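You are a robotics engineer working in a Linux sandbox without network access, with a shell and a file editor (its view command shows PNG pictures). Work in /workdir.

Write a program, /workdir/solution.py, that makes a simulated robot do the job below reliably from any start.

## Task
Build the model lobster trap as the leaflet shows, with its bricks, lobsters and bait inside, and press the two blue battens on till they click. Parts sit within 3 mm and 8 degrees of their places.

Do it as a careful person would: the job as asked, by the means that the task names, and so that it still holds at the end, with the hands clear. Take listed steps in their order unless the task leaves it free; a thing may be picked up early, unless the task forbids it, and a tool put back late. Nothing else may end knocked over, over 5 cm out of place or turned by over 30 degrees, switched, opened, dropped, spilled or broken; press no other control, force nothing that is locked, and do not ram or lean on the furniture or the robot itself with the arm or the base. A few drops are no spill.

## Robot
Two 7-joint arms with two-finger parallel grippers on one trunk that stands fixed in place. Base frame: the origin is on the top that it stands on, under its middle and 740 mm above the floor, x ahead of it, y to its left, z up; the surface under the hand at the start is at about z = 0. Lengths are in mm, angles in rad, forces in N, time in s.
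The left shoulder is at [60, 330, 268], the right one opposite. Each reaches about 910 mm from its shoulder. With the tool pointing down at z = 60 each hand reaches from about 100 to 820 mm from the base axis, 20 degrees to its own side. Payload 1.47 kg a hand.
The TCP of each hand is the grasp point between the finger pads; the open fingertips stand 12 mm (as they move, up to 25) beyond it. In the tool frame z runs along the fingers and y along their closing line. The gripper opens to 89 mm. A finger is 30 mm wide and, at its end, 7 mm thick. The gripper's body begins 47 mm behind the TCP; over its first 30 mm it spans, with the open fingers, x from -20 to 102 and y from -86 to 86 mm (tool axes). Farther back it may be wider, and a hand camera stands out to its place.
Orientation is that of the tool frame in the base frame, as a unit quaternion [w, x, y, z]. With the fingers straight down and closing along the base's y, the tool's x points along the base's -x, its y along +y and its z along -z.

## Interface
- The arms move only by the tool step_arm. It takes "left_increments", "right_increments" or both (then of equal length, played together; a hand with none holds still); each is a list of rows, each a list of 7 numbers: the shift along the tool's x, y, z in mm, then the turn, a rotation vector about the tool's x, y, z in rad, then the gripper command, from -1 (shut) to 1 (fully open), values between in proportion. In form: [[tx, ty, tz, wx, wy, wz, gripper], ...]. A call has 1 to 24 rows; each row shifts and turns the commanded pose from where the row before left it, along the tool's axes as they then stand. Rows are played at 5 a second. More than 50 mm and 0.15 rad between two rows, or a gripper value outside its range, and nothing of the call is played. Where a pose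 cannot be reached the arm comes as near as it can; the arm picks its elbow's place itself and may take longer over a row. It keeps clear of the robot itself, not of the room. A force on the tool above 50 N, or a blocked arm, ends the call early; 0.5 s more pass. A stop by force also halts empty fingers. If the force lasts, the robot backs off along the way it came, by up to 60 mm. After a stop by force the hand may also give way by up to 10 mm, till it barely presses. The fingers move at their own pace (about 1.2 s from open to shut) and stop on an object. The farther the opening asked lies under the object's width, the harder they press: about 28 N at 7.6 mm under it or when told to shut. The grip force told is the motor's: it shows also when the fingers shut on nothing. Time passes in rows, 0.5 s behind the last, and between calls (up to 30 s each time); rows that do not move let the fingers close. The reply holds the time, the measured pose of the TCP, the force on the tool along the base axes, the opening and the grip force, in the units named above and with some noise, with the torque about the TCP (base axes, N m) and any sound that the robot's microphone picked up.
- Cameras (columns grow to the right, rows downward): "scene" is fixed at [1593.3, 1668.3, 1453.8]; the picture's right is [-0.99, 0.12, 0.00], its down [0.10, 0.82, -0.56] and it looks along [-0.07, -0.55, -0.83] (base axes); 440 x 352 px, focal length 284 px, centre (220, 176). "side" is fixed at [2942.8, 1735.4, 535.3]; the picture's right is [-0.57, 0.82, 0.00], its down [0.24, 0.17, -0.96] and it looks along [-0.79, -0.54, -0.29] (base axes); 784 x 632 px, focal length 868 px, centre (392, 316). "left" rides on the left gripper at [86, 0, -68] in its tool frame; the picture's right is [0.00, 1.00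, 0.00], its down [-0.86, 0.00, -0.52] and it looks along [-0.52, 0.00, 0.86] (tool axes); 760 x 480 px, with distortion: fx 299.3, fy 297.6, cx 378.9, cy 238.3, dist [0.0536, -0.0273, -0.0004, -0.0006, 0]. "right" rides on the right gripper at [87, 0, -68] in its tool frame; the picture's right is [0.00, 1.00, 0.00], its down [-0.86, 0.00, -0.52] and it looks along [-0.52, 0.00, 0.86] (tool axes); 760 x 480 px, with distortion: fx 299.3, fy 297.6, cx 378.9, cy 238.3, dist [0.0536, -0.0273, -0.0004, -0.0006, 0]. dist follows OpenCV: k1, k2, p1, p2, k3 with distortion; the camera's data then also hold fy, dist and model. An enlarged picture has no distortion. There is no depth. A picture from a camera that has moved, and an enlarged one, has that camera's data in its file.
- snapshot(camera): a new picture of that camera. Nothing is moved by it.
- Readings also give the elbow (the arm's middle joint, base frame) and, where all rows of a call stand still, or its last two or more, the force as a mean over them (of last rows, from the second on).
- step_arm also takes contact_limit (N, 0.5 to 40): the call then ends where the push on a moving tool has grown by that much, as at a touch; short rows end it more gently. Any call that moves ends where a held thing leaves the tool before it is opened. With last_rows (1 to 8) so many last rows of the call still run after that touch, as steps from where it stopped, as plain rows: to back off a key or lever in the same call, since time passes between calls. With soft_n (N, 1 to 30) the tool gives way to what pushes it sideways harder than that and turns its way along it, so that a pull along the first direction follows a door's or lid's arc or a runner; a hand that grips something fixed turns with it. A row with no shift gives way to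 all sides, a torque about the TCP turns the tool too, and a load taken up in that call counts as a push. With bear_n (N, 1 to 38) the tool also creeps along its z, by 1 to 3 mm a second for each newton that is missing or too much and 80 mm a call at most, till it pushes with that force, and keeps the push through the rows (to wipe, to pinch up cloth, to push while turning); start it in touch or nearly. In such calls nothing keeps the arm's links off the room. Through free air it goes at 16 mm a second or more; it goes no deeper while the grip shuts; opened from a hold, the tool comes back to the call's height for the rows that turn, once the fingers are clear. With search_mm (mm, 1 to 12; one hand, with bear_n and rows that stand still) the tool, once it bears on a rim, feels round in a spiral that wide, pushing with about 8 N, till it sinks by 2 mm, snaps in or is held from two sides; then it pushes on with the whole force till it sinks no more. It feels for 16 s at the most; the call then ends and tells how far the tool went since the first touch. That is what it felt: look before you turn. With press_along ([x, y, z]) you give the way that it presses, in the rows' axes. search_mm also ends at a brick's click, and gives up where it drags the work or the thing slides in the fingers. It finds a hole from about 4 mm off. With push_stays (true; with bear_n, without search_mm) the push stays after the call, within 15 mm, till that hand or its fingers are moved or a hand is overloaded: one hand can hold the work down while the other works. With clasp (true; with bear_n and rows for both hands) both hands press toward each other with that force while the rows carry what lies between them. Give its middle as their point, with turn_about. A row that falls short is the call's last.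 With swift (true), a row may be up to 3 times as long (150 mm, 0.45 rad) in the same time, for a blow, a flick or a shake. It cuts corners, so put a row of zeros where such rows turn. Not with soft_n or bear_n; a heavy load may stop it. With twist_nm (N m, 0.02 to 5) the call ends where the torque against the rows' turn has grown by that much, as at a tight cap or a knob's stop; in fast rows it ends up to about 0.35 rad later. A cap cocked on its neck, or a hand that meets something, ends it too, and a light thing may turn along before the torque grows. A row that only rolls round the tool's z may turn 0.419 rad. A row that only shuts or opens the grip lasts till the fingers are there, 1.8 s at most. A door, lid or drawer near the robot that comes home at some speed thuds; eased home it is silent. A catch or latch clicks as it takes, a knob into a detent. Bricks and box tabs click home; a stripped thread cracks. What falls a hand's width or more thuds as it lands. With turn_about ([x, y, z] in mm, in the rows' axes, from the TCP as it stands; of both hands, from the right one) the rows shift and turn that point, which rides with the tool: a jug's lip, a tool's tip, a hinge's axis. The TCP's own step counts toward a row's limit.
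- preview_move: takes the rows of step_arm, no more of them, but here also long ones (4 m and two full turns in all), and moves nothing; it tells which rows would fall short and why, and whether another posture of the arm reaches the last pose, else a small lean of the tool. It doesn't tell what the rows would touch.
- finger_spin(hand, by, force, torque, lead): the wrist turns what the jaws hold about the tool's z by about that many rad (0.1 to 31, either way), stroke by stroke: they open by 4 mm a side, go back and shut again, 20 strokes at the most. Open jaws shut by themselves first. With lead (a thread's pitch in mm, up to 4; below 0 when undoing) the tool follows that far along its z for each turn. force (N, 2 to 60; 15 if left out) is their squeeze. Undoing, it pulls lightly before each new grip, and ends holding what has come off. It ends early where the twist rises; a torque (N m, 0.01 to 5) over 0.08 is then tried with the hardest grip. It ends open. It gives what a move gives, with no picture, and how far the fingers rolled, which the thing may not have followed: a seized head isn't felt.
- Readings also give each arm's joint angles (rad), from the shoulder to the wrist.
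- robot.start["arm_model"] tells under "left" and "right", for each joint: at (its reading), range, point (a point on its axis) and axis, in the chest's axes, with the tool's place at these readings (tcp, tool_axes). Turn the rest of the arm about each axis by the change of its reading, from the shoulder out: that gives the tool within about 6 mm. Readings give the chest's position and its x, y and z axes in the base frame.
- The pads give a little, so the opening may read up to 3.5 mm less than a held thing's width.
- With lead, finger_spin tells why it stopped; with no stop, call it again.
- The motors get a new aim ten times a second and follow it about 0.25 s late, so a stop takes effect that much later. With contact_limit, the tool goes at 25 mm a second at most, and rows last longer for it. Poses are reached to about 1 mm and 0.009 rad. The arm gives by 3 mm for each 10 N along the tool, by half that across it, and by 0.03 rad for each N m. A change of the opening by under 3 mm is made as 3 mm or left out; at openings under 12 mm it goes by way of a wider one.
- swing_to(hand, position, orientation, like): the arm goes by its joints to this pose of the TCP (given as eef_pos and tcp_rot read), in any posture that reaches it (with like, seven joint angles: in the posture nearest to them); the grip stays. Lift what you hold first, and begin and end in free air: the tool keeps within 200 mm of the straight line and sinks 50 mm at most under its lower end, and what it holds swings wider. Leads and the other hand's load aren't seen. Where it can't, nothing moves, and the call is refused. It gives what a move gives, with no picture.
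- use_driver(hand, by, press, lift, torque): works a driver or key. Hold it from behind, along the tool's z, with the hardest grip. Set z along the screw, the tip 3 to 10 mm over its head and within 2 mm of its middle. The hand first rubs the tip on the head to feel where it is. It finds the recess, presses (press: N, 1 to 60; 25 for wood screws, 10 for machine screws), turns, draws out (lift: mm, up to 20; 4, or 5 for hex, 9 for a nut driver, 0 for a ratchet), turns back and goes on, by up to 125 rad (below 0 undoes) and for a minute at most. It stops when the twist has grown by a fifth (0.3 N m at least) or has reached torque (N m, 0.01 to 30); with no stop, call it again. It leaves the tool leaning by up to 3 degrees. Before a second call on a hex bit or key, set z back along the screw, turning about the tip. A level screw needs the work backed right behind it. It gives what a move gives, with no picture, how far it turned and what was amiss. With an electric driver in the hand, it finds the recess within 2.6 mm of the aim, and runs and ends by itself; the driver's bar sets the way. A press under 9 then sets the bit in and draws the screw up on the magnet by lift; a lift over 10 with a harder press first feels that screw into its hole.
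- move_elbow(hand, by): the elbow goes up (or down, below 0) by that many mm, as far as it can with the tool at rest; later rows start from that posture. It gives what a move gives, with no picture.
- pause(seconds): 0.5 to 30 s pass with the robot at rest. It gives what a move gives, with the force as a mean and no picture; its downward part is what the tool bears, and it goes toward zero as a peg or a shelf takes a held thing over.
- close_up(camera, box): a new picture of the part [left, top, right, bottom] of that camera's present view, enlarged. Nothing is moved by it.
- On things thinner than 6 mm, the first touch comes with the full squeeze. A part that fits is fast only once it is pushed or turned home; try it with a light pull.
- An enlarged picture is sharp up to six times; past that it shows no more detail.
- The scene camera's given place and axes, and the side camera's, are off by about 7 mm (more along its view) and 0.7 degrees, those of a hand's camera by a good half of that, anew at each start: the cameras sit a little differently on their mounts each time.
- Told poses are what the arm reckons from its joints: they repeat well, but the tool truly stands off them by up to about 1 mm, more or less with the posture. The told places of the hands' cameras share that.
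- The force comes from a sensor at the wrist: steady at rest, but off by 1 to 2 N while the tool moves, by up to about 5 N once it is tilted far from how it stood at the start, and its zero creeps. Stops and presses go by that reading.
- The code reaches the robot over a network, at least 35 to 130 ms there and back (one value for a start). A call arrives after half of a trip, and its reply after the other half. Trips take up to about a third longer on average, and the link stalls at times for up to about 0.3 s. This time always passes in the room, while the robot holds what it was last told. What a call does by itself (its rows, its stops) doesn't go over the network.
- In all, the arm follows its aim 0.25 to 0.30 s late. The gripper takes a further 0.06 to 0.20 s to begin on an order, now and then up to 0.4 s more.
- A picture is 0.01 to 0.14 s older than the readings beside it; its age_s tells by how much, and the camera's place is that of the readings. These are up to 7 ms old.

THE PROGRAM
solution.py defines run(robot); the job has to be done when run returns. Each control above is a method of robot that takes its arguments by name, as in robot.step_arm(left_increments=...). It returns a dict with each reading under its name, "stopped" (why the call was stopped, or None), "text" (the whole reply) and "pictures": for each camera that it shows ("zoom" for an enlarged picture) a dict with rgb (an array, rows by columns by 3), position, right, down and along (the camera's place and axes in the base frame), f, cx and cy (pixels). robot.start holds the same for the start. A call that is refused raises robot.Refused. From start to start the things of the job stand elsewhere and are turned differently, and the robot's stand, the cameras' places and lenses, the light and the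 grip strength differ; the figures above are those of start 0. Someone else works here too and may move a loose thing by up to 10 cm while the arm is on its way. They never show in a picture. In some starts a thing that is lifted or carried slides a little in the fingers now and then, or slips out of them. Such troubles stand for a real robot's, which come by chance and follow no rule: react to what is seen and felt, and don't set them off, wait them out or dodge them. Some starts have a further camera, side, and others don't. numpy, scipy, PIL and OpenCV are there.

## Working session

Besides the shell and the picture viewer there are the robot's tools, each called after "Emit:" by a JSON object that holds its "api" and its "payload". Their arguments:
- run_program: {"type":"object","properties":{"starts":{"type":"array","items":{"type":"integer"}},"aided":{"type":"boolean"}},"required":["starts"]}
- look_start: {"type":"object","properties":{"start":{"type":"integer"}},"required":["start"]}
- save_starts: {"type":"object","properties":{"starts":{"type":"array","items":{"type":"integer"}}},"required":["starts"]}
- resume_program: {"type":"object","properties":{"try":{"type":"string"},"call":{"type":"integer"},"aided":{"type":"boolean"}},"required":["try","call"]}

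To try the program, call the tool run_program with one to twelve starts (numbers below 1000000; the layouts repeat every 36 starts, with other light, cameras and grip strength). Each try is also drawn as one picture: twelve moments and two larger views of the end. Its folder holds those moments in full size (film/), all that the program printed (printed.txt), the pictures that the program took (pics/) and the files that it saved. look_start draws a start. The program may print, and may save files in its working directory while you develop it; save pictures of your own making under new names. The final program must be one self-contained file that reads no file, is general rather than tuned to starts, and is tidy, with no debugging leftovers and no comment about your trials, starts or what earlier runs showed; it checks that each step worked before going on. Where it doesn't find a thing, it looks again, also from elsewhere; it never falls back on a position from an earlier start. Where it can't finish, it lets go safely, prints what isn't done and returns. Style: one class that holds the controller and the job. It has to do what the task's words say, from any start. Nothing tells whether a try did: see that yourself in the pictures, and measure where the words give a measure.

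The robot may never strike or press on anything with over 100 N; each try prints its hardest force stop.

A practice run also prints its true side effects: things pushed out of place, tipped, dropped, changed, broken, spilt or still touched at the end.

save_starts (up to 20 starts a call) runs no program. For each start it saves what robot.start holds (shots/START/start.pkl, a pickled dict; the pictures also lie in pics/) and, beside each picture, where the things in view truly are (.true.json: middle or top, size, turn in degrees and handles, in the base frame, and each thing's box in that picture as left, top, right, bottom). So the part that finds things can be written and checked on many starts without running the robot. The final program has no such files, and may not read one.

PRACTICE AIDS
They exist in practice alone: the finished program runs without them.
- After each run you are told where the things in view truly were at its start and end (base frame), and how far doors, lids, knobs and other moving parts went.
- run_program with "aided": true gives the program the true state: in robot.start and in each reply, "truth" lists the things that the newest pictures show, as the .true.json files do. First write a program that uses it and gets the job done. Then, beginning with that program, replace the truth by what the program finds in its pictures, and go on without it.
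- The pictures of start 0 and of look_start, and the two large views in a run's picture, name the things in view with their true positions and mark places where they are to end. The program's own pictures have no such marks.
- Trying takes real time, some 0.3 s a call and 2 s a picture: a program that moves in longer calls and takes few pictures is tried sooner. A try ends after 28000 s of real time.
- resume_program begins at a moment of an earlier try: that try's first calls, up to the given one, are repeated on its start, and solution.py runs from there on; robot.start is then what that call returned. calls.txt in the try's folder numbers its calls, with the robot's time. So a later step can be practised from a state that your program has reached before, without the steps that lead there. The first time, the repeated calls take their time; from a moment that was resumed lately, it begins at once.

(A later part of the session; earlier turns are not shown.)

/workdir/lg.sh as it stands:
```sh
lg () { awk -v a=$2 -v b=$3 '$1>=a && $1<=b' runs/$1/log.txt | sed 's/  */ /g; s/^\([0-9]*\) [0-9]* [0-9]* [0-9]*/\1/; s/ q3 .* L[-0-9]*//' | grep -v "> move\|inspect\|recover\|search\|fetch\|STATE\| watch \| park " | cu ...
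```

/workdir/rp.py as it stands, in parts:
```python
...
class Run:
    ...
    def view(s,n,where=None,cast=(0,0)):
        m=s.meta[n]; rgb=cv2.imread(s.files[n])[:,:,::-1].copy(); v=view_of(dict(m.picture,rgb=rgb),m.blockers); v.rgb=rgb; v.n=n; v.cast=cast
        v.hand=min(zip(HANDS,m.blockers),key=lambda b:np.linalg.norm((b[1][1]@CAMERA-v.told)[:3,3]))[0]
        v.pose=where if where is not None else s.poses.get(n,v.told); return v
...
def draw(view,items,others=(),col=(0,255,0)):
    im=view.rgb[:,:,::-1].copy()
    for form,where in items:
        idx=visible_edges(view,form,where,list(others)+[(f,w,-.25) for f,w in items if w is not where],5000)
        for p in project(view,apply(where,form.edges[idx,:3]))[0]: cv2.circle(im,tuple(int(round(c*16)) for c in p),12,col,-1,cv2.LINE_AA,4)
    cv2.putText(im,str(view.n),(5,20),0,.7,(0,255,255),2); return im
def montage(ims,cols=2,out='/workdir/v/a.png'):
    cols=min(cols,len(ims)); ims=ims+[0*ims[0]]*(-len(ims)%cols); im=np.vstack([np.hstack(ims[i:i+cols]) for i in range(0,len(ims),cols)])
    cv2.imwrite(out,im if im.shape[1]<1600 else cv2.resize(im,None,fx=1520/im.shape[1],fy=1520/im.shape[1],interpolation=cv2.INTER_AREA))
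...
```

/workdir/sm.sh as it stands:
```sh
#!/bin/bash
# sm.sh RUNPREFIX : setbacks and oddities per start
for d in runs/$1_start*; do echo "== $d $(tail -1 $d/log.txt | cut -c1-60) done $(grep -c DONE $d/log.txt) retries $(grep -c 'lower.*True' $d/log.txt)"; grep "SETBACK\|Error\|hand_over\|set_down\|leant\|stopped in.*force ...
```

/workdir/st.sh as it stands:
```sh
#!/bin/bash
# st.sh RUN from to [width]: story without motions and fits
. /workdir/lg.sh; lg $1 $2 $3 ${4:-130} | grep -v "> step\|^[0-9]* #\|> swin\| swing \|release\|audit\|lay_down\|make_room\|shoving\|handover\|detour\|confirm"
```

Emit:
{"api": "run_program", "payload": {"starts": [252,256,257,259,260,263,264,265,266,268,270,273], "aided": true}}

```text
start 252: the program ran to its end; ended at 1173 s after 579 calls; force stops 0; side effects: none; picture: runs/035_start252/film.png
truly, at the start (base frame, mm): trap floor middle [495.0, 69.0, 23.0], turned 166.0 degrees; side panel middle [433.0, -234.0, 52.0], turned 90.0 degrees; side panel middle [383.0, -234.0, 52.0], turned 90.0 degrees; top lath middle [629.0, -233.0, 30.0], turned 90.0 degrees; top lath middle [583.0, -234.0, 30.0], turned 90.0 degrees; top lath middle [537.0, -234.0, 30.0], turned 90.0 degrees; top lath middle [491.0, -234.0, 30.0], turned 90.0 degrees; end frame middle [435.0, 265.0, 61.0], turned 90.0 degrees; end frame middle [435.0, 355.0, 61.0], turned 90.0 degrees; net frame middle [435.0, 310.0, 53.0], turned 90.0 degrees; ballast brick middle [560.0, 270.0, 27.0], turned 90.0 degrees; toy lobster middle [635.0, 290.0, 21.0], turned 90.0 degrees; ballast brick middle [560.0, 355.0, 27.0], turned 90.0 degrees; toy lobster middle [635.0, 400.0, 21.0], turned 90.0 degrees; bait bead middle [565.0, 425.0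, 32.0], turned 90.0 degrees; model buoy middle [584.0, 575.0, 15.0], turned 179.0 degrees
truly, at the end (base frame, mm): trap floor middle [495.0, 69.0, 23.0], turned 166.0 degrees; side panel middle [515.0, 146.0, 55.0], turned 166.0 degrees; side panel middle [476.0, -8.0, 55.0], turned -14.0 degrees; top lath middle [509.0, 121.0, 107.0], turned 166.0 degrees; top lath middle [483.0, 17.0, 107.0], turned 166.0 degrees; top lath middle [491.0, 52.0, 107.0], turned 166.0 degrees; top lath middle [500.0, 87.0, 107.0], turned 166.0 degrees; end frame middle [607.0, 41.0, 64.0], turned -14.0 degrees; end frame middle [384.0, 97.0, 64.0], turned -14.0 degrees; net frame middle [496.0, 69.0, 56.0], turned -14.0 degrees; ballast brick middle [539.0, 4.0, 15.0], turned 166.0 degrees; toy lobster middle [432.0, 47.0, 19.0], turned 166.0 degrees; ballast brick middle [565.0, 107.0, 15.0], turned 165.0 degrees; toy lobster middle [450.0, 118.0, 19.0], turned 166.0 degrees; bait bead middle [551.0, 55.0, 20.0], turned 28.0 degrees; model buoy middle [496.0, 69.0, 138.0], turned 127.0 degrees

start 256: the program ran to its end; ended at 1212 s after 577 calls; force stops 0; side effects: none; picture: runs/035_start256/film.png
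truly, at the start (base frame, mm): trap floor middle [511.0, 76.0, 23.0], turned 95.0 degrees; side panel middle [448.0, -253.0, 52.0], turned 90.0 degrees; side panel middle [398.0, -253.0, 52.0], turned 90.0 degrees; top lath middle [644.0, -253.0, 30.0], turned 90.0 degrees; top lath middle [598.0, -253.0, 30.0], turned 90.0 degrees; top lath middle [552.0, -253.0, 30.0], turned 90.0 degrees; top lath middle [506.0, -253.0, 30.0], turned 90.0 degrees; end frame middle [435.0, 265.0, 61.0], turned 90.0 degrees; end frame middle [435.0, 355.0, 61.0], turned 90.0 degrees; net frame middle [435.0, 310.0, 53.0], turned 90.0 degrees; ballast brick middle [560.0, 270.0, 27.0], turned 90.0 degrees; toy lobster middle [635.0, 290.0, 21.0], turned 90.0 degrees; ballast brick middle [560.0, 355.0, 27.0], turned 90.0 degrees; toy lobster middle [635.0, 400.0, 21.0], turned 90.0 degrees; bait bead middle [561.0, 414.0, 32.0], turned -80.0 degrees; model buoy middle [619.0, 574.0, 15.0], turned -1.0 degrees
truly, at the end (base frame, mm): trap floor middle [510.0, 76.0, 23.0], turned 94.0 degrees; side panel middle [590.0, 82.0, 55.0], turned -86.0 degrees; side panel middle [431.0, 70.0, 55.0], turned 94.0 degrees; top lath middle [456.0, 72.0, 107.0], turned 94.0 degrees; top lath middle [492.0, 75.0, 107.0], turned 94.0 degrees; top lath middle [564.0, 80.0, 107.0], turned 94.0 degrees; top lath middle [528.0, 77.0, 107.0], turned 94.0 degrees; end frame middle [519.0, -38.0, 64.0], turned -86.0 degrees; end frame middle [502.0, 190.0, 64.0], turned 94.0 degrees; net frame middle [511.0, 76.0, 56.0], turned -86.0 degrees; ballast brick middle [462.0, 15.0, 15.0], turned 94.0 degrees; toy lobster middle [543.0, 134.0, 19.0], turned 94.0 degrees; ballast brick middle [567.0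, 22.0, 15.0], turned 95.0 degrees; toy lobster middle [471.0, 129.0, 19.0], turned 94.0 degrees; bait bead middle [515.0, 18.0, 20.0], turned 149.0 degrees; model buoy middle [511.0, 76.0, 138.0], turned -5.0 degrees

start 257: the program ran to its end; ended at 1082 s after 368 calls; force stops 0; side effects: none; picture: runs/035_start257/film.png
truly, at the start (base frame, mm): trap floor middle [525.0, 27.0, 23.0], turned 87.0 degrees; side panel middle [436.0, -267.0, 52.0], turned 88.0 degrees; side panel middle [386.0, -266.0, 52.0], turned 88.0 degrees; top lath middle [632.0, -273.0, 30.0], turned 88.0 degrees; top lath middle [586.0, -272.0, 30.0], turned 88.0 degrees; top lath middle [540.0, -270.0, 30.0], turned 88.0 degrees; top lath middle [494.0, -269.0, 30.0], turned 88.0 degrees; end frame middle [435.0, 215.0, 61.0], turned 90.0 degrees; end frame middle [435.0, 305.0, 61.0], turned 90.0 degrees; net frame middle [435.0, 260.0, 53.0], turned 90.0 degrees; ballast brick middle [560.0, 220.0, 27.0], turned 90.0 degrees; toy lobster middle [635.0, 240.0, 21.0], turned 90.0 degrees; ballast brick middle [582.0, 309.0, 27.0], turned -96.0 degrees; toy lobster middle [635.0, 350.0, 21.0], turned 90.0 degrees; bait bead middle [552.0, 407.0, 32.0], turned -155.0 degrees; model buoy middle [599.0, 507.0, 15.0], turned -28.0 degrees
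truly, at the end (base frame, mm): trap floor middle [525.0, 26.0, 23.0], turned 86.0 degrees; side panel middle [605.0, 22.0, 55.0], turned 86.0 degrees; side panel middle [445.0, 32.0, 55.0], turned 86.0 degrees; top lath middle [632.0, -273.0, 30.0], turned 88.0 degrees; top lath middle [586.0, -272.0, 30.0], turned 88.0 degrees; top lath middle [540.0, -270.0, 30.0], turned 88.0 degrees; top lath middle [494.0, -269.0, 30.0], turned 88.0 degrees; end frame middle [518.0, -88.0, 64.0], turned -94.0 degrees; end frame middle [525.0, 62.0, 35.0], turned -123.0 degrees; net frame middle [435.0, 260.0, 53.0], turned 90.0 degrees; ballast brick middle [469.0, -28.0, 15.0], turned 87.0 degrees; toy lobster middle [493.0, 85.0, 19.0], turned 86.0 degrees; ballast brick middle [575.0, -35.0, 15.0], turned -94.0 degrees; toy lobster middle [565.0, 80.0, 19.0], turned 86.0 degrees; bait bead middle [522.0, -32.0, 20.0], turned 122.0 degrees; model buoy middle [599.0, 507.0, 15.0], turned -28.0 degrees
Stopped because the fingers can't get at the end frame or its seat. Not fitted: end frame, net frame, lath, lath, lath, lath, buoy, batten, batten.

start 259: the program ran to its end; ended at 1020 s after 500 calls; force stops 0; side effects: none; picture: runs/035_start259/film.png
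truly, at the start (base frame, mm): trap floor middle [474.0, 54.0, 23.0], turned 100.0 degrees; side panel middle [432.0, -248.0, 52.0], turned 91.0 degrees; side panel middle [382.0, -249.0, 52.0], turned 91.0 degrees; top lath middle [628.0, -243.0, 30.0], turned 91.0 degrees; top lath middle [582.0, -244.0, 30.0], turned 91.0 degrees; top lath middle [536.0, -246.0, 30.0], turned 91.0 degrees; top lath middle [490.0, -247.0, 30.0], turned 91.0 degrees; end frame middle [423.0, 270.0, 61.0], turned 87.0 degrees; end frame middle [427.0, 359.0, 61.0], turned 87.0 degrees; net frame middle [425.0, 314.0, 53.0], turned 87.0 degrees; ballast brick middle [708.0, 259.0, 12.0], turned -93.0 degrees; toy lobster middle [624.0, 284.0, 21.0], turned 87.0 degrees; ballast brick middle [533.0, 313.0, 27.0], turned -68.0 degrees; toy lobster middle [630.0, 394.0, 21.0], turned 87.0 degrees; bait bead middle [561.0, 422.0, 32.0], turned 87.0 degrees; model buoy middle [564.0, 472.0, 53.0], turned 87.0 degrees
truly, at the end (base frame, mm): trap floor middle [476.0, 51.0, 23.0], turned 100.0 degrees; side panel middle [554.0, 65.0, 67.0], turned -80.0 degrees; side panel middle [382.0, -249.0, 52.0], turned 91.0 degrees; top lath middle [628.0, -243.0, 30.0], turned 91.0 degrees; top lath middle [582.0, -244.0, 30.0], turned 91.0 degrees; top lath middle [536.0, -246.0, 30.0], turned 92.0 degrees; top lath middle [490.0, -247.0, 30.0], turned 91.0 degrees; end frame middle [423.0, 270.0, 61.0], turned 87.0 degrees; end frame middle [427.0, 359.0, 61.0], turned 87.0 degrees; net frame middle [425.0, 314.0, 53.0], turned 87.0 degrees; ballast brick middle [434.0, -15.0, 15.0], turned -79.0 degrees; toy lobster middle [430.0, 100.0, 19.0], turned 100.0 degrees; ballast brick middle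 [538.0, 4.0, 15.0], turned -80.0 degrees; toy lobster middle [500.0, 114.0, 19.0], turned 100.0 degrees; bait bead middle [487.0, -6.0, 20.0], turned -88.0 degrees; model buoy middle [564.0, 472.0, 53.0], turned 87.0 degrees
Stopped because the side panel doesn't sit in its seat. Not fitted: side panel, side panel, end frame, end frame, net frame, lath, lath, lath, lath, buoy, batten, batten.

start 260: the program ran to its end; ended at 1110 s after 538 calls; force stops 0; side effects: none; picture: runs/035_start260/film.png
truly, at the start (base frame, mm): trap floor middle [503.0, -123.0, 23.0], turned 157.0 degrees; side panel middle [431.0, -425.0, 52.0], turned 88.0 degrees; side panel middle [382.0, -424.0, 52.0], turned 88.0 degrees; top lath middle [627.0, -430.0, 30.0], turned 88.0 degrees; top lath middle [581.0, -429.0, 30.0], turned 88.0 degrees; top lath middle [535.0, -428.0, 30.0], turned 88.0 degrees; top lath middle [489.0, -427.0, 30.0], turned 88.0 degrees; end frame middle [435.0, 65.0, 61.0], turned 90.0 degrees; end frame middle [435.0, 155.0, 61.0], turned 90.0 degrees; net frame middle [435.0, 110.0, 53.0], turned 90.0 degrees; ballast brick middle [560.0, 70.0, 27.0], turned 90.0 degrees; toy lobster middle [635.0, 90.0, 21.0], turned 90.0 degrees; ballast brick middle [546.0, 141.0, 27.0], turned -75.0 degrees; toy lobster middle [635.0, 200.0, 21.0], turned 90.0 degrees; bait bead middle [565.0, 225.0, 32.0], turned 90.0 degrees; model buoy middle [565.0, 275.0, 53.0], turned 90.0 degrees
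truly, at the end (base frame, mm): trap floor middle [504.0, -124.0, 23.0], turned 157.0 degrees; side panel middle [534.0, -50.0, 55.0], turned 157.0 degrees; side panel middle [473.0, -198.0, 55.0], turned 157.0 degrees; top lath middle [524.0, -74.0, 107.0], turned 157.0 degrees; top lath middle [511.0, -106.0, 107.0], turned 157.0 degrees; top lath middle [497.0, -140.0, 107.0], turned 157.0 degrees; top lath middle [483.0, -173.0, 107.0], turned 157.0 degrees; end frame middle [610.0, -168.0, 64.0], turned -23.0 degrees; end frame middle [398.0, -79.0, 64.0], turned -23.0 degrees; net frame middle [504.0, -123.0, 56.0], turned -23.0 degrees; ballast brick middle [577.0, -97.0, 15.0], turned 157.0 degrees; toy lobster middle [438.0, -136.0, 19.0], turned 157.0 degrees; ballast brick middle [537.0, -195.0, 15.0], turned -23.0 degrees; toy lobster middle [466.0, -69.0, 19.0], turned 157.0 degrees; bait bead middle [557.0, -147.0, 20.0], turned 77.0 degrees; model buoy middle [504.0, -123.0, 138.0], turned -179.0 degrees

start 263: the program ran to its end; ended at 1754 s after 789 calls; force stops 0; side effects: none; picture: runs/035_start263/film.png
truly, at the start (base frame, mm): trap floor middle [539.0, 86.0, 23.0], turned -3.0 degrees; side panel middle [429.0, -203.0, 52.0], turned 97.0 degrees; side panel middle [379.0, -209.0, 52.0], turned 97.0 degrees; top lath middle [624.0, -180.0, 30.0], turned 97.0 degrees; top lath middle [578.0, -185.0, 30.0], turned 97.0 degrees; top lath middle [532.0, -191.0, 30.0], turned 97.0 degrees; top lath middle [487.0, -196.0, 30.0], turned 97.0 degrees; end frame middle [435.0, 265.0, 61.0], turned 90.0 degrees; end frame middle [435.0, 355.0, 61.0], turned 90.0 degrees; net frame middle [435.0, 310.0, 53.0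], turned 90.0 degrees; ballast brick middle [560.0, 270.0, 27.0], turned 90.0 degrees; toy lobster middle [635.0, 290.0, 21.0], turned 90.0 degrees; ballast brick middle [560.0, 355.0, 27.0], turned 90.0 degrees; toy lobster middle [635.0, 400.0, 21.0], turned 90.0 degrees; bait bead middle [565.0, 425.0, 32.0], turned 90.0 degrees; model buoy middle [565.0, 475.0, 53.0], turned 90.0 degrees
truly, at the end (base frame, mm): trap floor middle [539.0, 86.0, 23.0], turned -2.0 degrees; side panel middle [536.0, 6.0, 55.0], turned -2.0 degrees; side panel middle [542.0, 166.0, 55.0], turned -2.0 degrees; top lath middle [539.0, 104.0, 107.0], turned -2.0 degrees; top lath middle [541.0, 141.0, 107.0], turned -2.0 degrees; top lath middle [538.0, 68.0, 107.0], turned -2.0 degrees; top lath middle [537.0, 32.0, 107.0], turned 178.0 degrees; end frame middle [654.0, 82.0, 64.0], turned 178.0 degrees; end frame middle [424.0, 91.0, 64.0], turned 178.0 degrees; net frame middle [539.0, 86.0, 56.0], turned 178.0 degrees; ballast brick middle [484.0, 141.0, 15.0], turned -3.0 degrees; toy lobster middle [597.0, 120.0, 19.0], turned -2.0 degrees; ballast brick middle [480.0, 35.0, 15.0], turned 178.0 degrees; toy lobster middle [594.0, 48.0, 19.0], turned -2.0 degrees; bait bead middle [481.0, 88.0, 20.0], turned -165.0 degrees; model buoy middle [539.0, 86.0, 138.0], turned -66.0 degrees

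start 264: the program ran to its end; ended at 1165 s after 523 calls; force stops 0; side effects: none; picture: runs/035_start264/film.png
truly, at the start (base frame, mm): trap floor middle [491.0, -45.0, 23.0], turned 88.0 degrees; side panel middle [437.0, -347.0, 52.0], turned 88.0 degrees; side panel middle [387.0, -345.0, 52.0], turned 88.0 degrees; top lath middle [633.0, -354.0, 30.0], turned 88.0 degrees; top lath middle [587.0, -352.0, 30.0], turned 88.0 degrees; top lath middle [541.0, -351.0, 30.0], turned 88.0 degrees; top lath middle [495.0, -349.0, 30.0], turned 88.0 degrees; end frame middle [440.0, 162.0, 61.0], turned 91.0 degrees; end frame middle [439.0, 252.0, 61.0], turned 91.0 degrees; net frame middle [440.0, 207.0, 53.0], turned 91.0 degrees; ballast brick middle [565.0, 170.0, 27.0], turned 91.0 degrees; toy lobster middle [640.0, 191.0, 21.0], turned 91.0 degrees; ballast brick middle [564.0, 255.0, 27.0], turned 91.0 degrees; toy lobster middle [638.0, 301.0, 21.0], turned 91.0 degrees; bait bead middle [581.0, 350.0, 32.0], turned 64.0 degrees; model buoy middle [639.0, 478.0, 15.0], turned -105.0 degrees
truly, at the end (base frame, mm): trap floor middle [491.0, -44.0, 23.0], turned 88.0 degrees; side panel middle [570.0, -47.0, 55.0], turned 88.0 degrees; side panel middle [411.0, -42.0, 55.0], turned 88.0 degrees; top lath middle [633.0, -354.0, 30.0], turned 88.0 degrees; top lath middle [587.0, -352.0, 30.0], turned 88.0 degrees; top lath middle [541.0, -351.0, 30.0], turned 88.0 degrees; top lath middle [495.0, -349.0, 30.0], turned 88.0 degrees; end frame middle [488.0, -159.0, 64.0], turned 88.0 degrees; end frame middle [494.0, 71.0, 64.0], turned 88.0 degrees; net frame middle [459.0, 261.0, 72.0], turned 0.0 degrees; ballast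 brick middle [437.0, -101.0, 15.0], turned 89.0 degrees; toy lobster middle [528.0, 10.0, 19.0], turned 88.0 degrees; ballast brick middle [543.0, -104.0, 15.0], turned 88.0 degrees; toy lobster middle [456.0, 13.0, 19.0], turned 88.0 degrees; bait bead middle [490.0, -102.0, 20.0], turned 125.0 degrees; model buoy middle [639.0, 478.0, 15.0], turned -105.0 degrees
Stopped because a net frame isn't to be found. Not fitted: net frame, lath, lath, lath, lath, buoy, batten, batten.

start 265: the program ran to its end; ended at 928 s after 426 calls; force stops 0; side effects: none; picture: runs/035_start265/film.png
truly, at the start (base frame, mm): trap floor middle [486.0, 71.0, 23.0], turned 83.0 degrees; side panel middle [436.0, -226.0, 52.0], turned 91.0 degrees; side panel middle [386.0, -227.0, 52.0], turned 91.0 degrees; top lath middle [632.0, -224.0, 30.0], turned 91.0 degrees; top lath middle [586.0, -224.0, 30.0], turned 91.0 degrees; top lath middle [540.0, -225.0, 30.0], turned 91.0 degrees; top lath middle [494.0, -226.0, 30.0], turned 91.0 degrees; end frame middle [435.0, 265.0, 61.0], turned 90.0 degrees; end frame middle [435.0, 355.0, 61.0], turned 90.0 degrees; net frame middle [435.0, 310.0, 53.0], turned 90.0 degrees; ballast brick middle [560.0, 270.0, 27.0], turned 90.0 degrees; toy lobster middle [635.0, 290.0, 21.0], turned 90.0 degrees; ballast brick middle [560.0, 355.0, 27.0], turned 90.0 degrees; toy lobster middle [635.0, 400.0, 21.0], turned 90.0 degrees; bait bead middle [543.0, 419.0, 32.0], turned -107.0 degrees; model buoy middle [619.0, 472.0, 33.0], turned 20.0 degrees
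truly, at the end (base frame, mm): trap floor middle [486.0, 70.0, 23.0], turned 83.0 degrees; side panel middle [566.0, 60.0, 55.0], turned 83.0 degrees; side panel middle [406.0, 80.0, 55.0], turned 83.0 degrees; top lath middle [632.0, -224.0, 30.0], turned 91.0 degrees; top lath middle [586.0, -224.0, 30.0], turned 91.0 degrees; top lath middle [540.0, -225.0, 30.0], turned 91.0 degrees; top lath middle [494.0, -226.0, 30.0], turned 91.0 degrees; end frame middle [472.0, -44.0, 64.0], turned -97.0 degrees; end frame middle [500.0, 180.0, 65.0], turned 83.0 degrees; net frame middle [478.0, 213.0, 54.0], turned 77.0 degrees; ballast brick middle [426.0, 19.0, 15.0], turned 83.0 degrees; toy lobster middle [458.0, 130.0, 19.0], turned 83.0 degrees; ballast brick middle [531.0, 6.0, 15.0], turned 83.0 degrees; toy lobster middle [529.0, 121.0, 19.0], turned 83.0 degrees; bait bead middle [479.0, 13.0, 20.0], turned 51.0 degrees; model buoy middle [619.0, 472.0, 33.0], turned 20.0 degrees
Stopped because a net frame isn't to be found. Not fitted: net frame, lath, lath, lath, lath, buoy, batten, batten.

start 266: the program ran to its end; ended at 1174 s after 556 calls; force stops 0; side effects: none; picture: runs/035_start266/film.png
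truly, at the start (base frame, mm): trap floor middle [490.0, 58.0, 23.0], turned 91.0 degrees; side panel middle [442.0, -240.0, 52.0], turned 93.0 degrees; side panel middle [392.0, -242.0, 52.0], turned 93.0 degrees; top lath middle [638.0, -231.0, 30.0], turned 93.0 degrees; top lath middle [592.0, -233.0, 30.0], turned 93.0 degrees; top lath middle [546.0, -235.0, 30.0], turned 93.0 degrees; top lath middle [500.0, -237.0, 30.0], turned 93.0 degrees; end frame middle [435.0, 265.0, 61.0], turned 90.0 degrees; end frame middle [435.0, 355.0, 61.0], turned 90.0 degrees; net frame middle [435.0, 310.0, 53.0], turned 90.0 degrees; ballast brick middle [560.0, 270.0, 27.0], turned 90.0 degrees; toy lobster middle [635.0, 290.0, 21.0], turned 90.0 degrees; ballast brick middle [560.0, 355.0, 27.0], turned 90.0 degrees; toy lobster middle [635.0, 400.0, 21.0], turned 90.0 degrees; bait bead middle [531.0, 428.0, 32.0], turned -101.0 degrees; model buoy middle [565.0, 475.0, 53.0], turned 90.0 degrees
truly, at the end (base frame, mm): trap floor middle [490.0, 58.0, 23.0], turned 91.0 degrees; side panel middle [411.0, 57.0, 55.0], turned 91.0 degrees; side panel middle [570.0, 59.0, 55.0], turned 91.0 degrees; top lath middle [545.0, 59.0, 107.0], turned 91.0 degrees; top lath middle [437.0, 57.0, 107.0], turned 91.0 degrees; top lath middle [509.0, 58.0, 107.0], turned 91.0 degrees; top lath middle [473.0, 58.0, 107.0], turned 91.0 degrees; end frame middle [489.0, 173.0, 64.0], turned 91.0 degrees; end frame middle [492.0, -57.0, 64.0], turned -89.0 degrees; net frame middle [491.0, 58.0, 56.0], turned 91.0 degrees; ballast brick middle [438.0, -1.0, 15.0], turned 91.0 degrees; toy lobster middle [525.0, 116.0, 19.0], turned 91.0 degrees; ballast brick middle [544.0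, 1.0, 15.0], turned 91.0 degrees; toy lobster middle [454.0, 113.0, 19.0], turned 91.0 degrees; bait bead middle [491.0, 1.0, 20.0], turned -41.0 degrees; model buoy middle [491.0, 58.0, 138.0], turned -133.0 degrees

start 268: the program ran to its end; ended at 1190 s after 577 calls; force stops 0; side effects: none; picture: runs/035_start268/film.png
truly, at the start (base frame, mm): trap floor middle [522.0, -24.0, 23.0], turned 85.0 degrees; side panel middle [445.0, -336.0, 52.0], turned 86.0 degrees; side panel middle [395.0, -332.0, 52.0], turned 86.0 degrees; top lath middle [641.0, -351.0, 30.0], turned 86.0 degrees; top lath middle [595.0, -347.0, 30.0], turned 86.0 degrees; top lath middle [549.0, -344.0, 30.0], turned 86.0 degrees; top lath middle [503.0, -340.0, 30.0], turned 86.0 degrees; end frame middle [435.0, 165.0, 61.0], turned 90.0 degrees; end frame middle [435.0, 255.0, 61.0], turned 90.0 degrees; net frame middle [435.0, 210.0, 53.0], turned 90.0 degrees; ballast brick middle [560.0, 170.0, 27.0], turned 90.0 degrees; toy lobster middle [635.0, 190.0, 21.0], turned 90.0 degrees; ballast brick middle [560.0, 255.0, 27.0], turned 90.0 degrees; toy lobster middle [635.0, 300.0, 21.0], turned 90.0 degrees; bait bead middle [565.0, 325.0, 32.0], turned 90.0 degrees; model buoy middle [565.0, 375.0, 53.0], turned 90.0 degrees
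truly, at the end (base frame, mm): trap floor middle [521.0, -25.0, 23.0], turned 85.0 degrees; side panel middle [601.0, -32.0, 55.0], turned 85.0 degrees; side panel middle [441.0, -18.0, 55.0], turned 85.0 degrees; top lath middle [468.0, -20.0, 107.0], turned -95.0 degrees; top lath middle [504.0, -24.0, 107.0], turned 85.0 degrees; top lath middle [576.0, -30.0, 107.0], turned 85.0 degrees; top lath middle [540.0, -26.0, 107.0], turned 85.0 degrees; end frame middle [511.0, -139.0, 64.0], turned -95.0 degrees; end frame middle [532.0, 89.0, 64.0], turned 85.0 degrees; net frame middle [522.0, -25.0, 56.0], turned 85.0 degrees; ballast brick middle [569.0, -88.0, 15.0], turned 85.0 degrees; toy lobster middle [562.0, 27.0, 19.0], turned 85.0 degrees; ballast brick middle [463.0, -77.0, 15.0], turned 86.0 degrees; toy lobster middle [491.0, 34.0, 19.0], turned 85.0 degrees; bait bead middle [515.0, -82.0, 20.0], turned 108.0 degrees; model buoy middle [522.0, -25.0, 138.0], turned 44.0 degrees

start 270: the program ran to its end; ended at 1277 s after 607 calls; force stops 0; side effects: none; picture: runs/035_start270/film.png
truly, at the start (base frame, mm): trap floor middle [502.0, -49.0, 23.0], turned 89.0 degrees; side panel middle [443.0, -337.0, 52.0], turned 85.0 degrees; side panel middle [393.0, -333.0, 52.0], turned 85.0 degrees; top lath middle [638.0, -356.0, 30.0], turned 85.0 degrees; top lath middle [592.0, -351.0, 30.0], turned 85.0 degrees; top lath middle [546.0, -347.0, 30.0], turned 85.0 degrees; top lath middle [501.0, -343.0, 30.0], turned 85.0 degrees; end frame middle [445.0, 162.0, 61.0], turned 93.0 degrees; end frame middle [441.0, 252.0, 61.0], turned 93.0 degrees; net frame middle [443.0, 207.0, 53.0], turned 93.0 degrees; ballast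 brick middle [551.0, 149.0, 27.0], turned 101.0 degrees; toy lobster middle [644.0, 198.0, 21.0], turned 93.0 degrees; ballast brick middle [566.0, 258.0, 27.0], turned 93.0 degrees; toy lobster middle [638.0, 307.0, 21.0], turned 93.0 degrees; bait bead middle [567.0, 328.0, 32.0], turned 93.0 degrees; model buoy middle [564.0, 378.0, 53.0], turned 93.0 degrees
truly, at the end (base frame, mm): trap floor middle [503.0, -49.0, 23.0], turned 89.0 degrees; side panel middle [583.0, -50.0, 55.0], turned 89.0 degrees; side panel middle [423.0, -47.0, 55.0], turned -91.0 degrees; top lath middle [449.0, -47.0, 107.0], turned 89.0 degrees; top lath middle [485.0, -49.0, 107.0], turned 89.0 degrees; top lath middle [558.0, -50.0, 107.0], turned 89.0 degrees; top lath middle [521.0, -49.0, 107.0], turned 89.0 degrees; end frame middle [501.0, -164.0, 64.0], turned -91.0 degrees; end frame middle [505.0, 66.0, 64.0], turned 89.0 degrees; net frame middle [503.0, -49.0, 56.0], turned -91.0 degrees; ballast brick middle [449.0, -105.0, 15.0], turned 89.0 degrees; toy lobster middle [468.0, 8.0, 19.0], turned 89.0 degrees; ballast brick middle [555.0, -108.0, 15.0], turned 89.0 degrees; toy lobster middle [540.0, 6.0, 19.0], turned 89.0 degrees; bait bead middle [502.0, -107.0, 20.0], turned 121.0 degrees; model buoy middle [503.0, -49.0, 138.0], turned 150.0 degrees

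start 273: the program ran to its end; ended at 1295 s after 534 calls; force stops 0; side effects: none; picture: runs/035_start273/film.png
truly, at the start (base frame, mm): trap floor middle [550.0, -111.0, 23.0], turned -168.0 degrees; side panel middle [439.0, -421.0, 52.0], turned 91.0 degrees; side panel middle [389.0, -422.0, 52.0], turned 91.0 degrees; top lath middle [635.0, -418.0, 30.0], turned 91.0 degrees; top lath middle [589.0, -418.0, 30.0], turned 91.0 degrees; top lath middle [543.0, -419.0, 30.0], turned 91.0 degrees; top lath middle [497.0, -420.0, 30.0], turned 91.0 degrees; end frame middle [435.0, 65.0, 61.0], turned 90.0 degrees; end frame middle [435.0, 155.0, 61.0], turned 90.0 degrees; net frame middle [435.0, 110.0, 53.0], turned 90.0 degrees; ballast brick middle [560.0, 70.0, 27.0], turned 90.0 degrees; toy lobster middle [635.0, 90.0, 21.0], turned 90.0 degrees; ballast brick middle [559.0, 175.0, 27.0], turned -99.0 degrees; toy lobster middle [635.0, 200.0, 21.0], turned 90.0 degrees; bait bead middle [576.0, 236.0, 32.0], turned 114.0 degrees; model buoy middle [623.0, 279.0, 33.0], turned -135.0 degrees
truly, at the end (base frame, mm): trap floor middle [551.0, -111.0, 23.0], turned -168.0 degrees; side panel middle [569.0, -193.0, 55.0], turned -168.0 degrees; side panel middle [534.0, -33.0, 55.0], turned 12.0 degrees; top lath middle [635.0, -418.0, 30.0], turned 91.0 degrees; top lath middle [589.0, -418.0, 30.0], turned 91.0 degrees; top lath middle [543.0, -419.0, 30.0], turned 91.0 degrees; top lath middle [497.0, -420.0, 30.0], turned 91.0 degrees; end frame middle [666.0, -86.0, 64.0], turned -168.0 degrees; end frame middle [438.0, -136.0, 64.0], turned 12.0 degrees; net frame middle [624.0, -105.0, 72.0], turned -20.0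 degrees; ballast brick middle [619.0, -152.0, 15.0], turned 13.0 degrees; toy lobster middle [504.0, -159.0, 19.0], turned -168.0 degrees; ballast brick middle [596.0, -48.0, 15.0], turned 12.0 degrees; toy lobster middle [489.0, -88.0, 19.0], turned -168.0 degrees; bait bead middle [608.0, -99.0, 20.0], turned 18.0 degrees; model buoy middle [623.0, 279.0, 33.0], turned -135.0 degrees
Stopped because a net frame isn't to be found. Not fitted: net frame, lath, lath, lath, lath, buoy, batten, batten.
```

```bash
cd /workdir; ./sm.sh 035 90 12; for s in 264 265 273; do echo == $s; grep "fallen" runs/035_start$s/log.txt | grep "net frame" | sed 's/  */ /g; s/^\([0-9]*\) [0-9]* [0-9]* [0-9]*/\1/' | head -7 | cut -c1-150; done; cat rp.py
```

```text
== runs/035_start252 579 1173 150 2040  END rss 519 done 17 retries 1
55 TO DROP ['end frame', 'buoy', 'side panel'];172 side panel slipped;244 end frame slipped;263 hand_over ;436 buoy slipped;445 HINDRANCES buoy [];445 shove left [516.75 211.6 37.35] [69.71 -6.31 0. ];476 down;
== runs/035_start256 577 1212 153 2069  END rss 399 done 17 retries 2
57 TO DROP ['buoy', 'batten', 'brick'];127 brick slipped;371 down;396 buoy slipped;405 HINDRANCES buoy [];405 shove left [426.8 230.67 55.1 ] [66.52 21.81 0. ];425 HINDRANCES buoy [];425 shove left [489.5 235.46 55.48] [34.87 19.6 0. ];452 down;497 batten slipped;
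== runs/035_start257 368 1082 389 1896  END rss 540 done 8 retries 0
56 TO DROP ['batten', 'net frame', 'end frame'];144 hand was stopped while it rose;145 brick slipped;157 brick isn't where it was;254 end frame slipped;290 HINDRANCES end frame [];290 HINDRANCES end frame [];290 fingers can't get at the end frame or its seat;298 HINDRANCES end frame [];298 HINDRANCES end frame [];298 fingers can't get at the end frame or its seat;306 HINDRANCES end frame [];
== runs/035_start259 500 1020 135 1685  END rss 544 done 5 retries 2
56 TO DROP ['side panel', 'buoy', 'net frame'];153 > step l 8 8 [698.5 259.2 35.1] e [ 9. -0. -2.5] F [0.2 0.2 0.2] g 66.0 q3 -0.31 q7 0.;154 > step l 1 [698.8 258.9 35.9] e [ 9.8 0.3 -2.8] F [0.1 0.3 0.1] g 56.1 q3 -0.30 q7 0.3;155 > step l 12 [694.4 260.5 167.1] e [ 0.4 -1.1 0.3] F [ 0.2 0.2 -0.4] g 56.1 q3 -0.24 q7;155 down;204 side panel slipped;220 hand_over ;247 side panel doesn't sit in its seat;277 side panel doesn't sit in its seat;307 side panel doesn't sit in its seat;338 side panel doesn't sit in its seat;368 side panel doesn't sit in its seat;
== runs/035_start260 538 1110 134 1943  END rss 518 done 17 retries 0
57 TO DROP ['buoy', 'side panel', 'lath'];175 side panel slipped;319 lath slipped;430 buoy slipped;
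== runs/035_start263 789 1754 209 2665  END rss 560 done 19 retries 0
58 TO DROP ['buoy', 'brick', 'lath'];84 lobster slipped;136 brick slipped;152 down;180 down;248 side panel slipped;318 end frame slipped;411 lath slipped;522 buoy slipped;530 HINDRANCES buoy [];530 HINDRANCES buoy [('lath', array([541.38, 139.12, 106. ])), ('side panel', array([542.5;538 down;
== runs/035_start264 523 1165 235 1857  END rss 583 done 9 retries 1
53 bead isn't where it was;70 TO DROP ['batten', 'net frame', 'lobster'];94 lobster slipped;112 down;325 net frame slipped;519 SETBACK a net frame isn't to be found;
== runs/035_start265 426 928 200 1569  END rss 573 done 9 retries 0
55 TO DROP ['net frame', 'lath', 'buoy'];259 net frame slipped;421 SETBACK a net frame isn't to be found;
== runs/035_start266 556 1174 168 2061  END rss 539 done 17 retries 1
55 TO DROP ['lobster', 'buoy', 'side panel'];78 lobster slipped;173 side panel slipped;189 down;218 hand_over ;366 lath doesn't sit in its seat;463 SETBACK step_arm was refused: row 1 steps farther than a row can; nothing moved;
== runs/035_start268 577 1190 138 2034  END rss 536 done 17 retries 0
58 TO DROP ['batten', 'end frame', 'lobster'];81 lobster slipped;98 down;264 end frame slipped;273 WAYOUT [8. 0. 0.];348 net frame doesn't sit in its seat;491 batten slipped;
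== runs/035_start270 607 1277 166 2172  END rss 523 done 17 retries 0
58 TO DROP ['end frame', 'lobster', 'lath'];81 lobster slipped;98 down;266 end frame slipped;284 hand_over ;345 net frame isn't where it was;361 hand_over ;411 lath slipped;
== runs/035_start273 534 1294 270 2023  END rss 591 done 9 retries 1
55 TO DROP ['net frame', 'lath', 'side panel'];183 side panel slipped;199 hand_over ;326 net frame slipped;347 HINDRANCES net frame [];347 HINDRANCES net frame None;347 fingers can't get at the net frame or its seat;358 HINDRANCES net frame [];358 HINDRANCES net frame None;358 fingers can't get at the net frame or its seat;530 SETBACK a net frame isn't to be found;
== 264
333 fallen #169 net frame [112, 113, 114] 0.30/0.95[482. 8. 74.] 0.29/0.91[444. 5. 69.]
339 fallen #173 net frame [115, 116, 117] 0.34/0.86[464. 263. 55.] 0.18/0.78[421. 251. 65.]
348 fallen #176 net frame [118, 119, 120] 0.18/0.72[456. 156. 64.]
356 fallen #181 net frame [121, 122, 123, 124] 0.34/0.90[465. 266. 59.]
362 fallen #184 net frame [125, 126, 127] 0.37/0.96[ 510. -108. 70.]
370 fallen #187 net frame [128, 129, 130, 131] 0.27/0.93[497. -89. 77.]
377 fallen #191 net frame [132, 133, 134] 0.30/0.96[445. -99. 72.]
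== 265
267 fallen net frame [92, 93, 94] 
273 fallen net frame [95, 96, 97] 
282 fallen net frame [98, 99, 100] 
291 fallen #146 net frame [101, 102, 103] 0.15/0.94[734. 367. 20.] 0.10/0.93[725. 383. 32.]
300 fallen #150 net frame [104, 105, 106] 0.16/0.79[223. 635. 35.] 0.12/0.50[289. 638. 15.]
306 fallen net frame [107, 108, 109] 
315 fallen #160 net frame [110, 111, 112] 0.27/0.95[441. 10. 72.]
== 273
335 fallen #151 net frame [105, 106, 107] 0.32/0.96[ 526. -134. 55.] 0.31/0.93[537. -65. 55.]
341 fallen #154 net frame [108, 109, 110] 0.28/0.76[ 568. -197. 83.]
347 fallen #160 net frame [111, 112, 113] 0.55/0.97[569. -19. 41.]
358 fallen #165 net frame [114, 115, 116] 0.54/0.94[ 589. -209. 38.]
369 fallen #169 net frame [117, 118, 119] 0.28/0.72[ 590. -210. 55.] 0.25/0.71[ 548. -218. 58.]
375 fallen #172 net frame [120, 121, 122] 0.30/0.65[ 591. -196. 61.]
382 fallen #179 net frame [123, 124, 125] 0.14/0.90[ 566. -409. 74.]
"offline access to a run: R=Run('010_start0'); R.view(n); R.fits[k]; R.show(k)"
import sys,pickle,json,glob,time
exec(''.join(open('/workdir/src/'+f+'.py').read() for f in 'a_geom b_parts c_arm d_sight e_plan f_job'.split()))
np.set_printoptions(precision=2,suppress=True,linewidth=170); cv2.setNumThreads(1)
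class Run:
    def __init__(s,name):
        s.dir='/workdir/runs/'+name; s.files=sorted(glob.glob(s.dir+'/pics/*_zoom.png'),key=lambda f:int(f.split('/')[-1].split('_')[0])); s.meta={}; s.fits=[]; s.poses={}
        U=pickle.Unpickler(open(s.dir+'/fits.pkl','rb'))
        try:
            while 1:
                r=U.load()
                if isinstance(r,tuple): s.fits.append(r); s.poses.update({x[0]:x[1] for x in r[2] if x[0] not in s.poses})
                else: s.meta[r.n]=r
        except (EOFError,pickle.UnpicklingError): pass
        s.files=s.files[len(s.files)-len(s.meta):]
    def view(s,n,where=None,cast=(0,0)):
        m=s.meta[n]; rgb=cv2.imread(s.files[n])[:,:,::-1].copy(); v=view_of(dict(m.picture,rgb=rgb),m.blockers); v.rgb=rgb; v.n=n; v.cast=cast
        v.hand=min(zip(HANDS,m.blockers),key=lambda b:np.linalg.norm((b[1][1]@CAMERA-v.told)[:3,3]))[0]
        v.pose=where if where is not None else s.poses.get(n,v.told); return v
    def state(s,k=None):
        fs=sorted(glob.glob(s.dir+'/state*.pkl'),key=lambda f:int(f.split('state')[-1][:-4])); d=pickle.load(open(fs[0] if k is None else s.dir+'/state%d.pkl'%k,'rb'))
        b=TrapBuilder.__new__(TrapBuilder); b.arm,b.mount,b.aim,b.opening,b.load=d['arm'],d['mount'],d['aim'],d['opening'],None
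        b.bare_table=np.unpackbits(d['bare'])[:np.prod(d['bshape'])].reshape(d['bshape'])>0
        b.table=d.get('table')
        b.focus,b.shunned,b.clicked,b.jostled=MEETING,[],False,False; b.readings=d.get('readings') or fake_readings(b)
        b.things=[Record(sort=SIDED_BATTEN if t[4:]==(True,) else KINDS[t[0]],pose=t[1],seat=None if t[2] is None else min(KINDS[t[0]].seats,key=lambda e:np.linalg.norm((e-t[2])[:2,3])),stray=t[3:4]==(True,)) for t in d['things']]; b.floor=next(t for t in b.things if t.sort.name=='floor')
        b.assembly=joined([(t.sort.shape,invert(b.floor.pose)@t.pose) for t in b.built()]); return b
    def args(s,k):
        form,start,vs,others,sigma,f=s.fits[k]; return form,start,[s.view(*x) for x in vs],others,sigma
    def show(s,*ks):
        ims=[]
        for k in ks:
            form,start,vs,others,sigma=s.args(k); ims+=[draw(v,[(form,s.fits[k][5].pose)],others) for v in vs]
        montage(ims)
def fake_readings(b):
    r={}
    for h in HANDS:
        x,y,z,w=Rotation.from_matrix(b.aim[h][:3,:3]).as_quat()
        r.update({h+'_tcp_rot':[w,x,y,z],h+'_eef_pos':b.aim[h][:3,3],h+'_joint angles':postures(b.arm[h],b.aim[h][None])[0][0],h+'_finger_gap':b.opening[h]})
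    return r
def draw(view,items,others=(),col=(0,255,0)):
    im=view.rgb[:,:,::-1].copy()
    for form,where in items:
        idx=visible_edges(view,form,where,list(others)+[(f,w,-.25) for f,w in items if w is not where],5000)
        for p in project(view,apply(where,form.edges[idx,:3]))[0]: cv2.circle(im,tuple(int(round(c*16)) for c in p),12,col,-1,cv2.LINE_AA,4)
    cv2.putText(im,str(view.n),(5,20),0,.7,(0,255,255),2); return im
def montage(ims,cols=2,out='/workdir/v/a.png'):
    cols=min(cols,len(ims)); ims=ims+[0*ims[0]]*(-len(ims)%cols); im=np.vstack([np.hstack(ims[i:i+cols]) for i in range(0,len(ims),cols)])
    cv2.imwrite(out,im if im.shape[1]<1600 else cv2.resize(im,None,fx=1520/im.shape[1],fy=1520/im.shape[1],interpolation=cv2.INTER_AREA))
if __name__=='__main__':
    R=Run(sys.argv[1])
    if sys.argv[2]=='v': montage([draw(R.view(int(n)),[]) for n in sys.argv[3:]])
    else: R.show(*map(int,sys.argv[2:]))
```

```bash
cd /workdir && for s in 265 273; do echo == $s; grep "fallen" runs/035_start$s/log.txt | grep "net frame" | sed 's/  */ /g; s/^\([0-9]*\) [0-9]* [0-9]* [0-9]*/\1/' | tail -n +8 | head -9 | cut -c1-150; done; ./st.sh 035_start265 255 316 110 | grep -v "locate\|fallen"; python - <<'E'
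from rp import *
ims=[]
for s,ns in ((264,(115,122)),(265,(110,112)),(273,(105,107))):
    R=Run('035_start%d'%s); ims+=[draw(R.view(n),[]) for n in ns]
montage(ims)
E
```

```text
== 265
321 fallen #162 net frame [113, 114, 115] 0.22/0.69[ 583. -291. 42.]
329 fallen #164 net frame [116, 117, 118] 0.33/0.86[ 258. -549. 48.]
337 fallen net frame [119, 120, 121, 122] 
348 fallen net frame [123, 124, 125, 126] 
359 fallen #175 net frame [127, 128, 129, 130] 0.08/0.92[723. 365. 25.] 0.07/0.99[737. 388. 41.]
371 fallen #179 net frame [131, 132, 133, 134] 0.23/0.99[265. 664. 45.]
381 fallen #187 net frame [135, 136, 137, 138] 0.36/0.94[503. 3. 27.]
390 fallen #190 net frame [139, 140, 141, 142] 0.26/0.91[488. 36. 53.]
402 fallen #193 net frame [143, 144, 145, 146] 0.20/0.89[449. -47. 89.]
== 273
391 fallen #183 net frame [126, 127, 128] 0.27/0.97[ 492. -169. 68.]
397 fallen #189 net frame [129, 130, 131] 0.35/0.85[521. -16. 53.]
409 fallen #192 net frame [132, 133, 134, 135] 0.24/0.95[526. -60. 60.]
417 fallen #194 net frame [136, 137, 138] 0.19/0.85[ 472. -363. 69.]
426 fallen net frame [139, 140, 141] 
432 fallen #200 net frame [142, 143, 144] 0.26/0.91[409. 495. 6.] 0.10/0.94[733. 323. 24.]
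440 fallen #202 net frame [145, 146, 147] 0.20/0.80[209. 474. 64.] 0.13/0.88[246. 487. 37.]
450 fallen #205 net frame [148, 149, 150, 151] 0.25/0.55[ 551. -207. 83.]
458 fallen #212 net frame [152, 153, 154, 155] 0.18/0.38[ 590. -406. 36.]
256 insert
256 FORCED DROP
259 SETBACK the net frame slipped out of the fingers
261 review [451.9 228.7 240.2]
267 review [560. 150. 0.]
273 review [270. 150. 0.]
282 review [560. 460. 0.]
291 review [270. 460. 0.]
300 review [ 560. -150. 0.]
306 review [ 270. -150. 0.]
315 review [ 560. -460. 0.]
```

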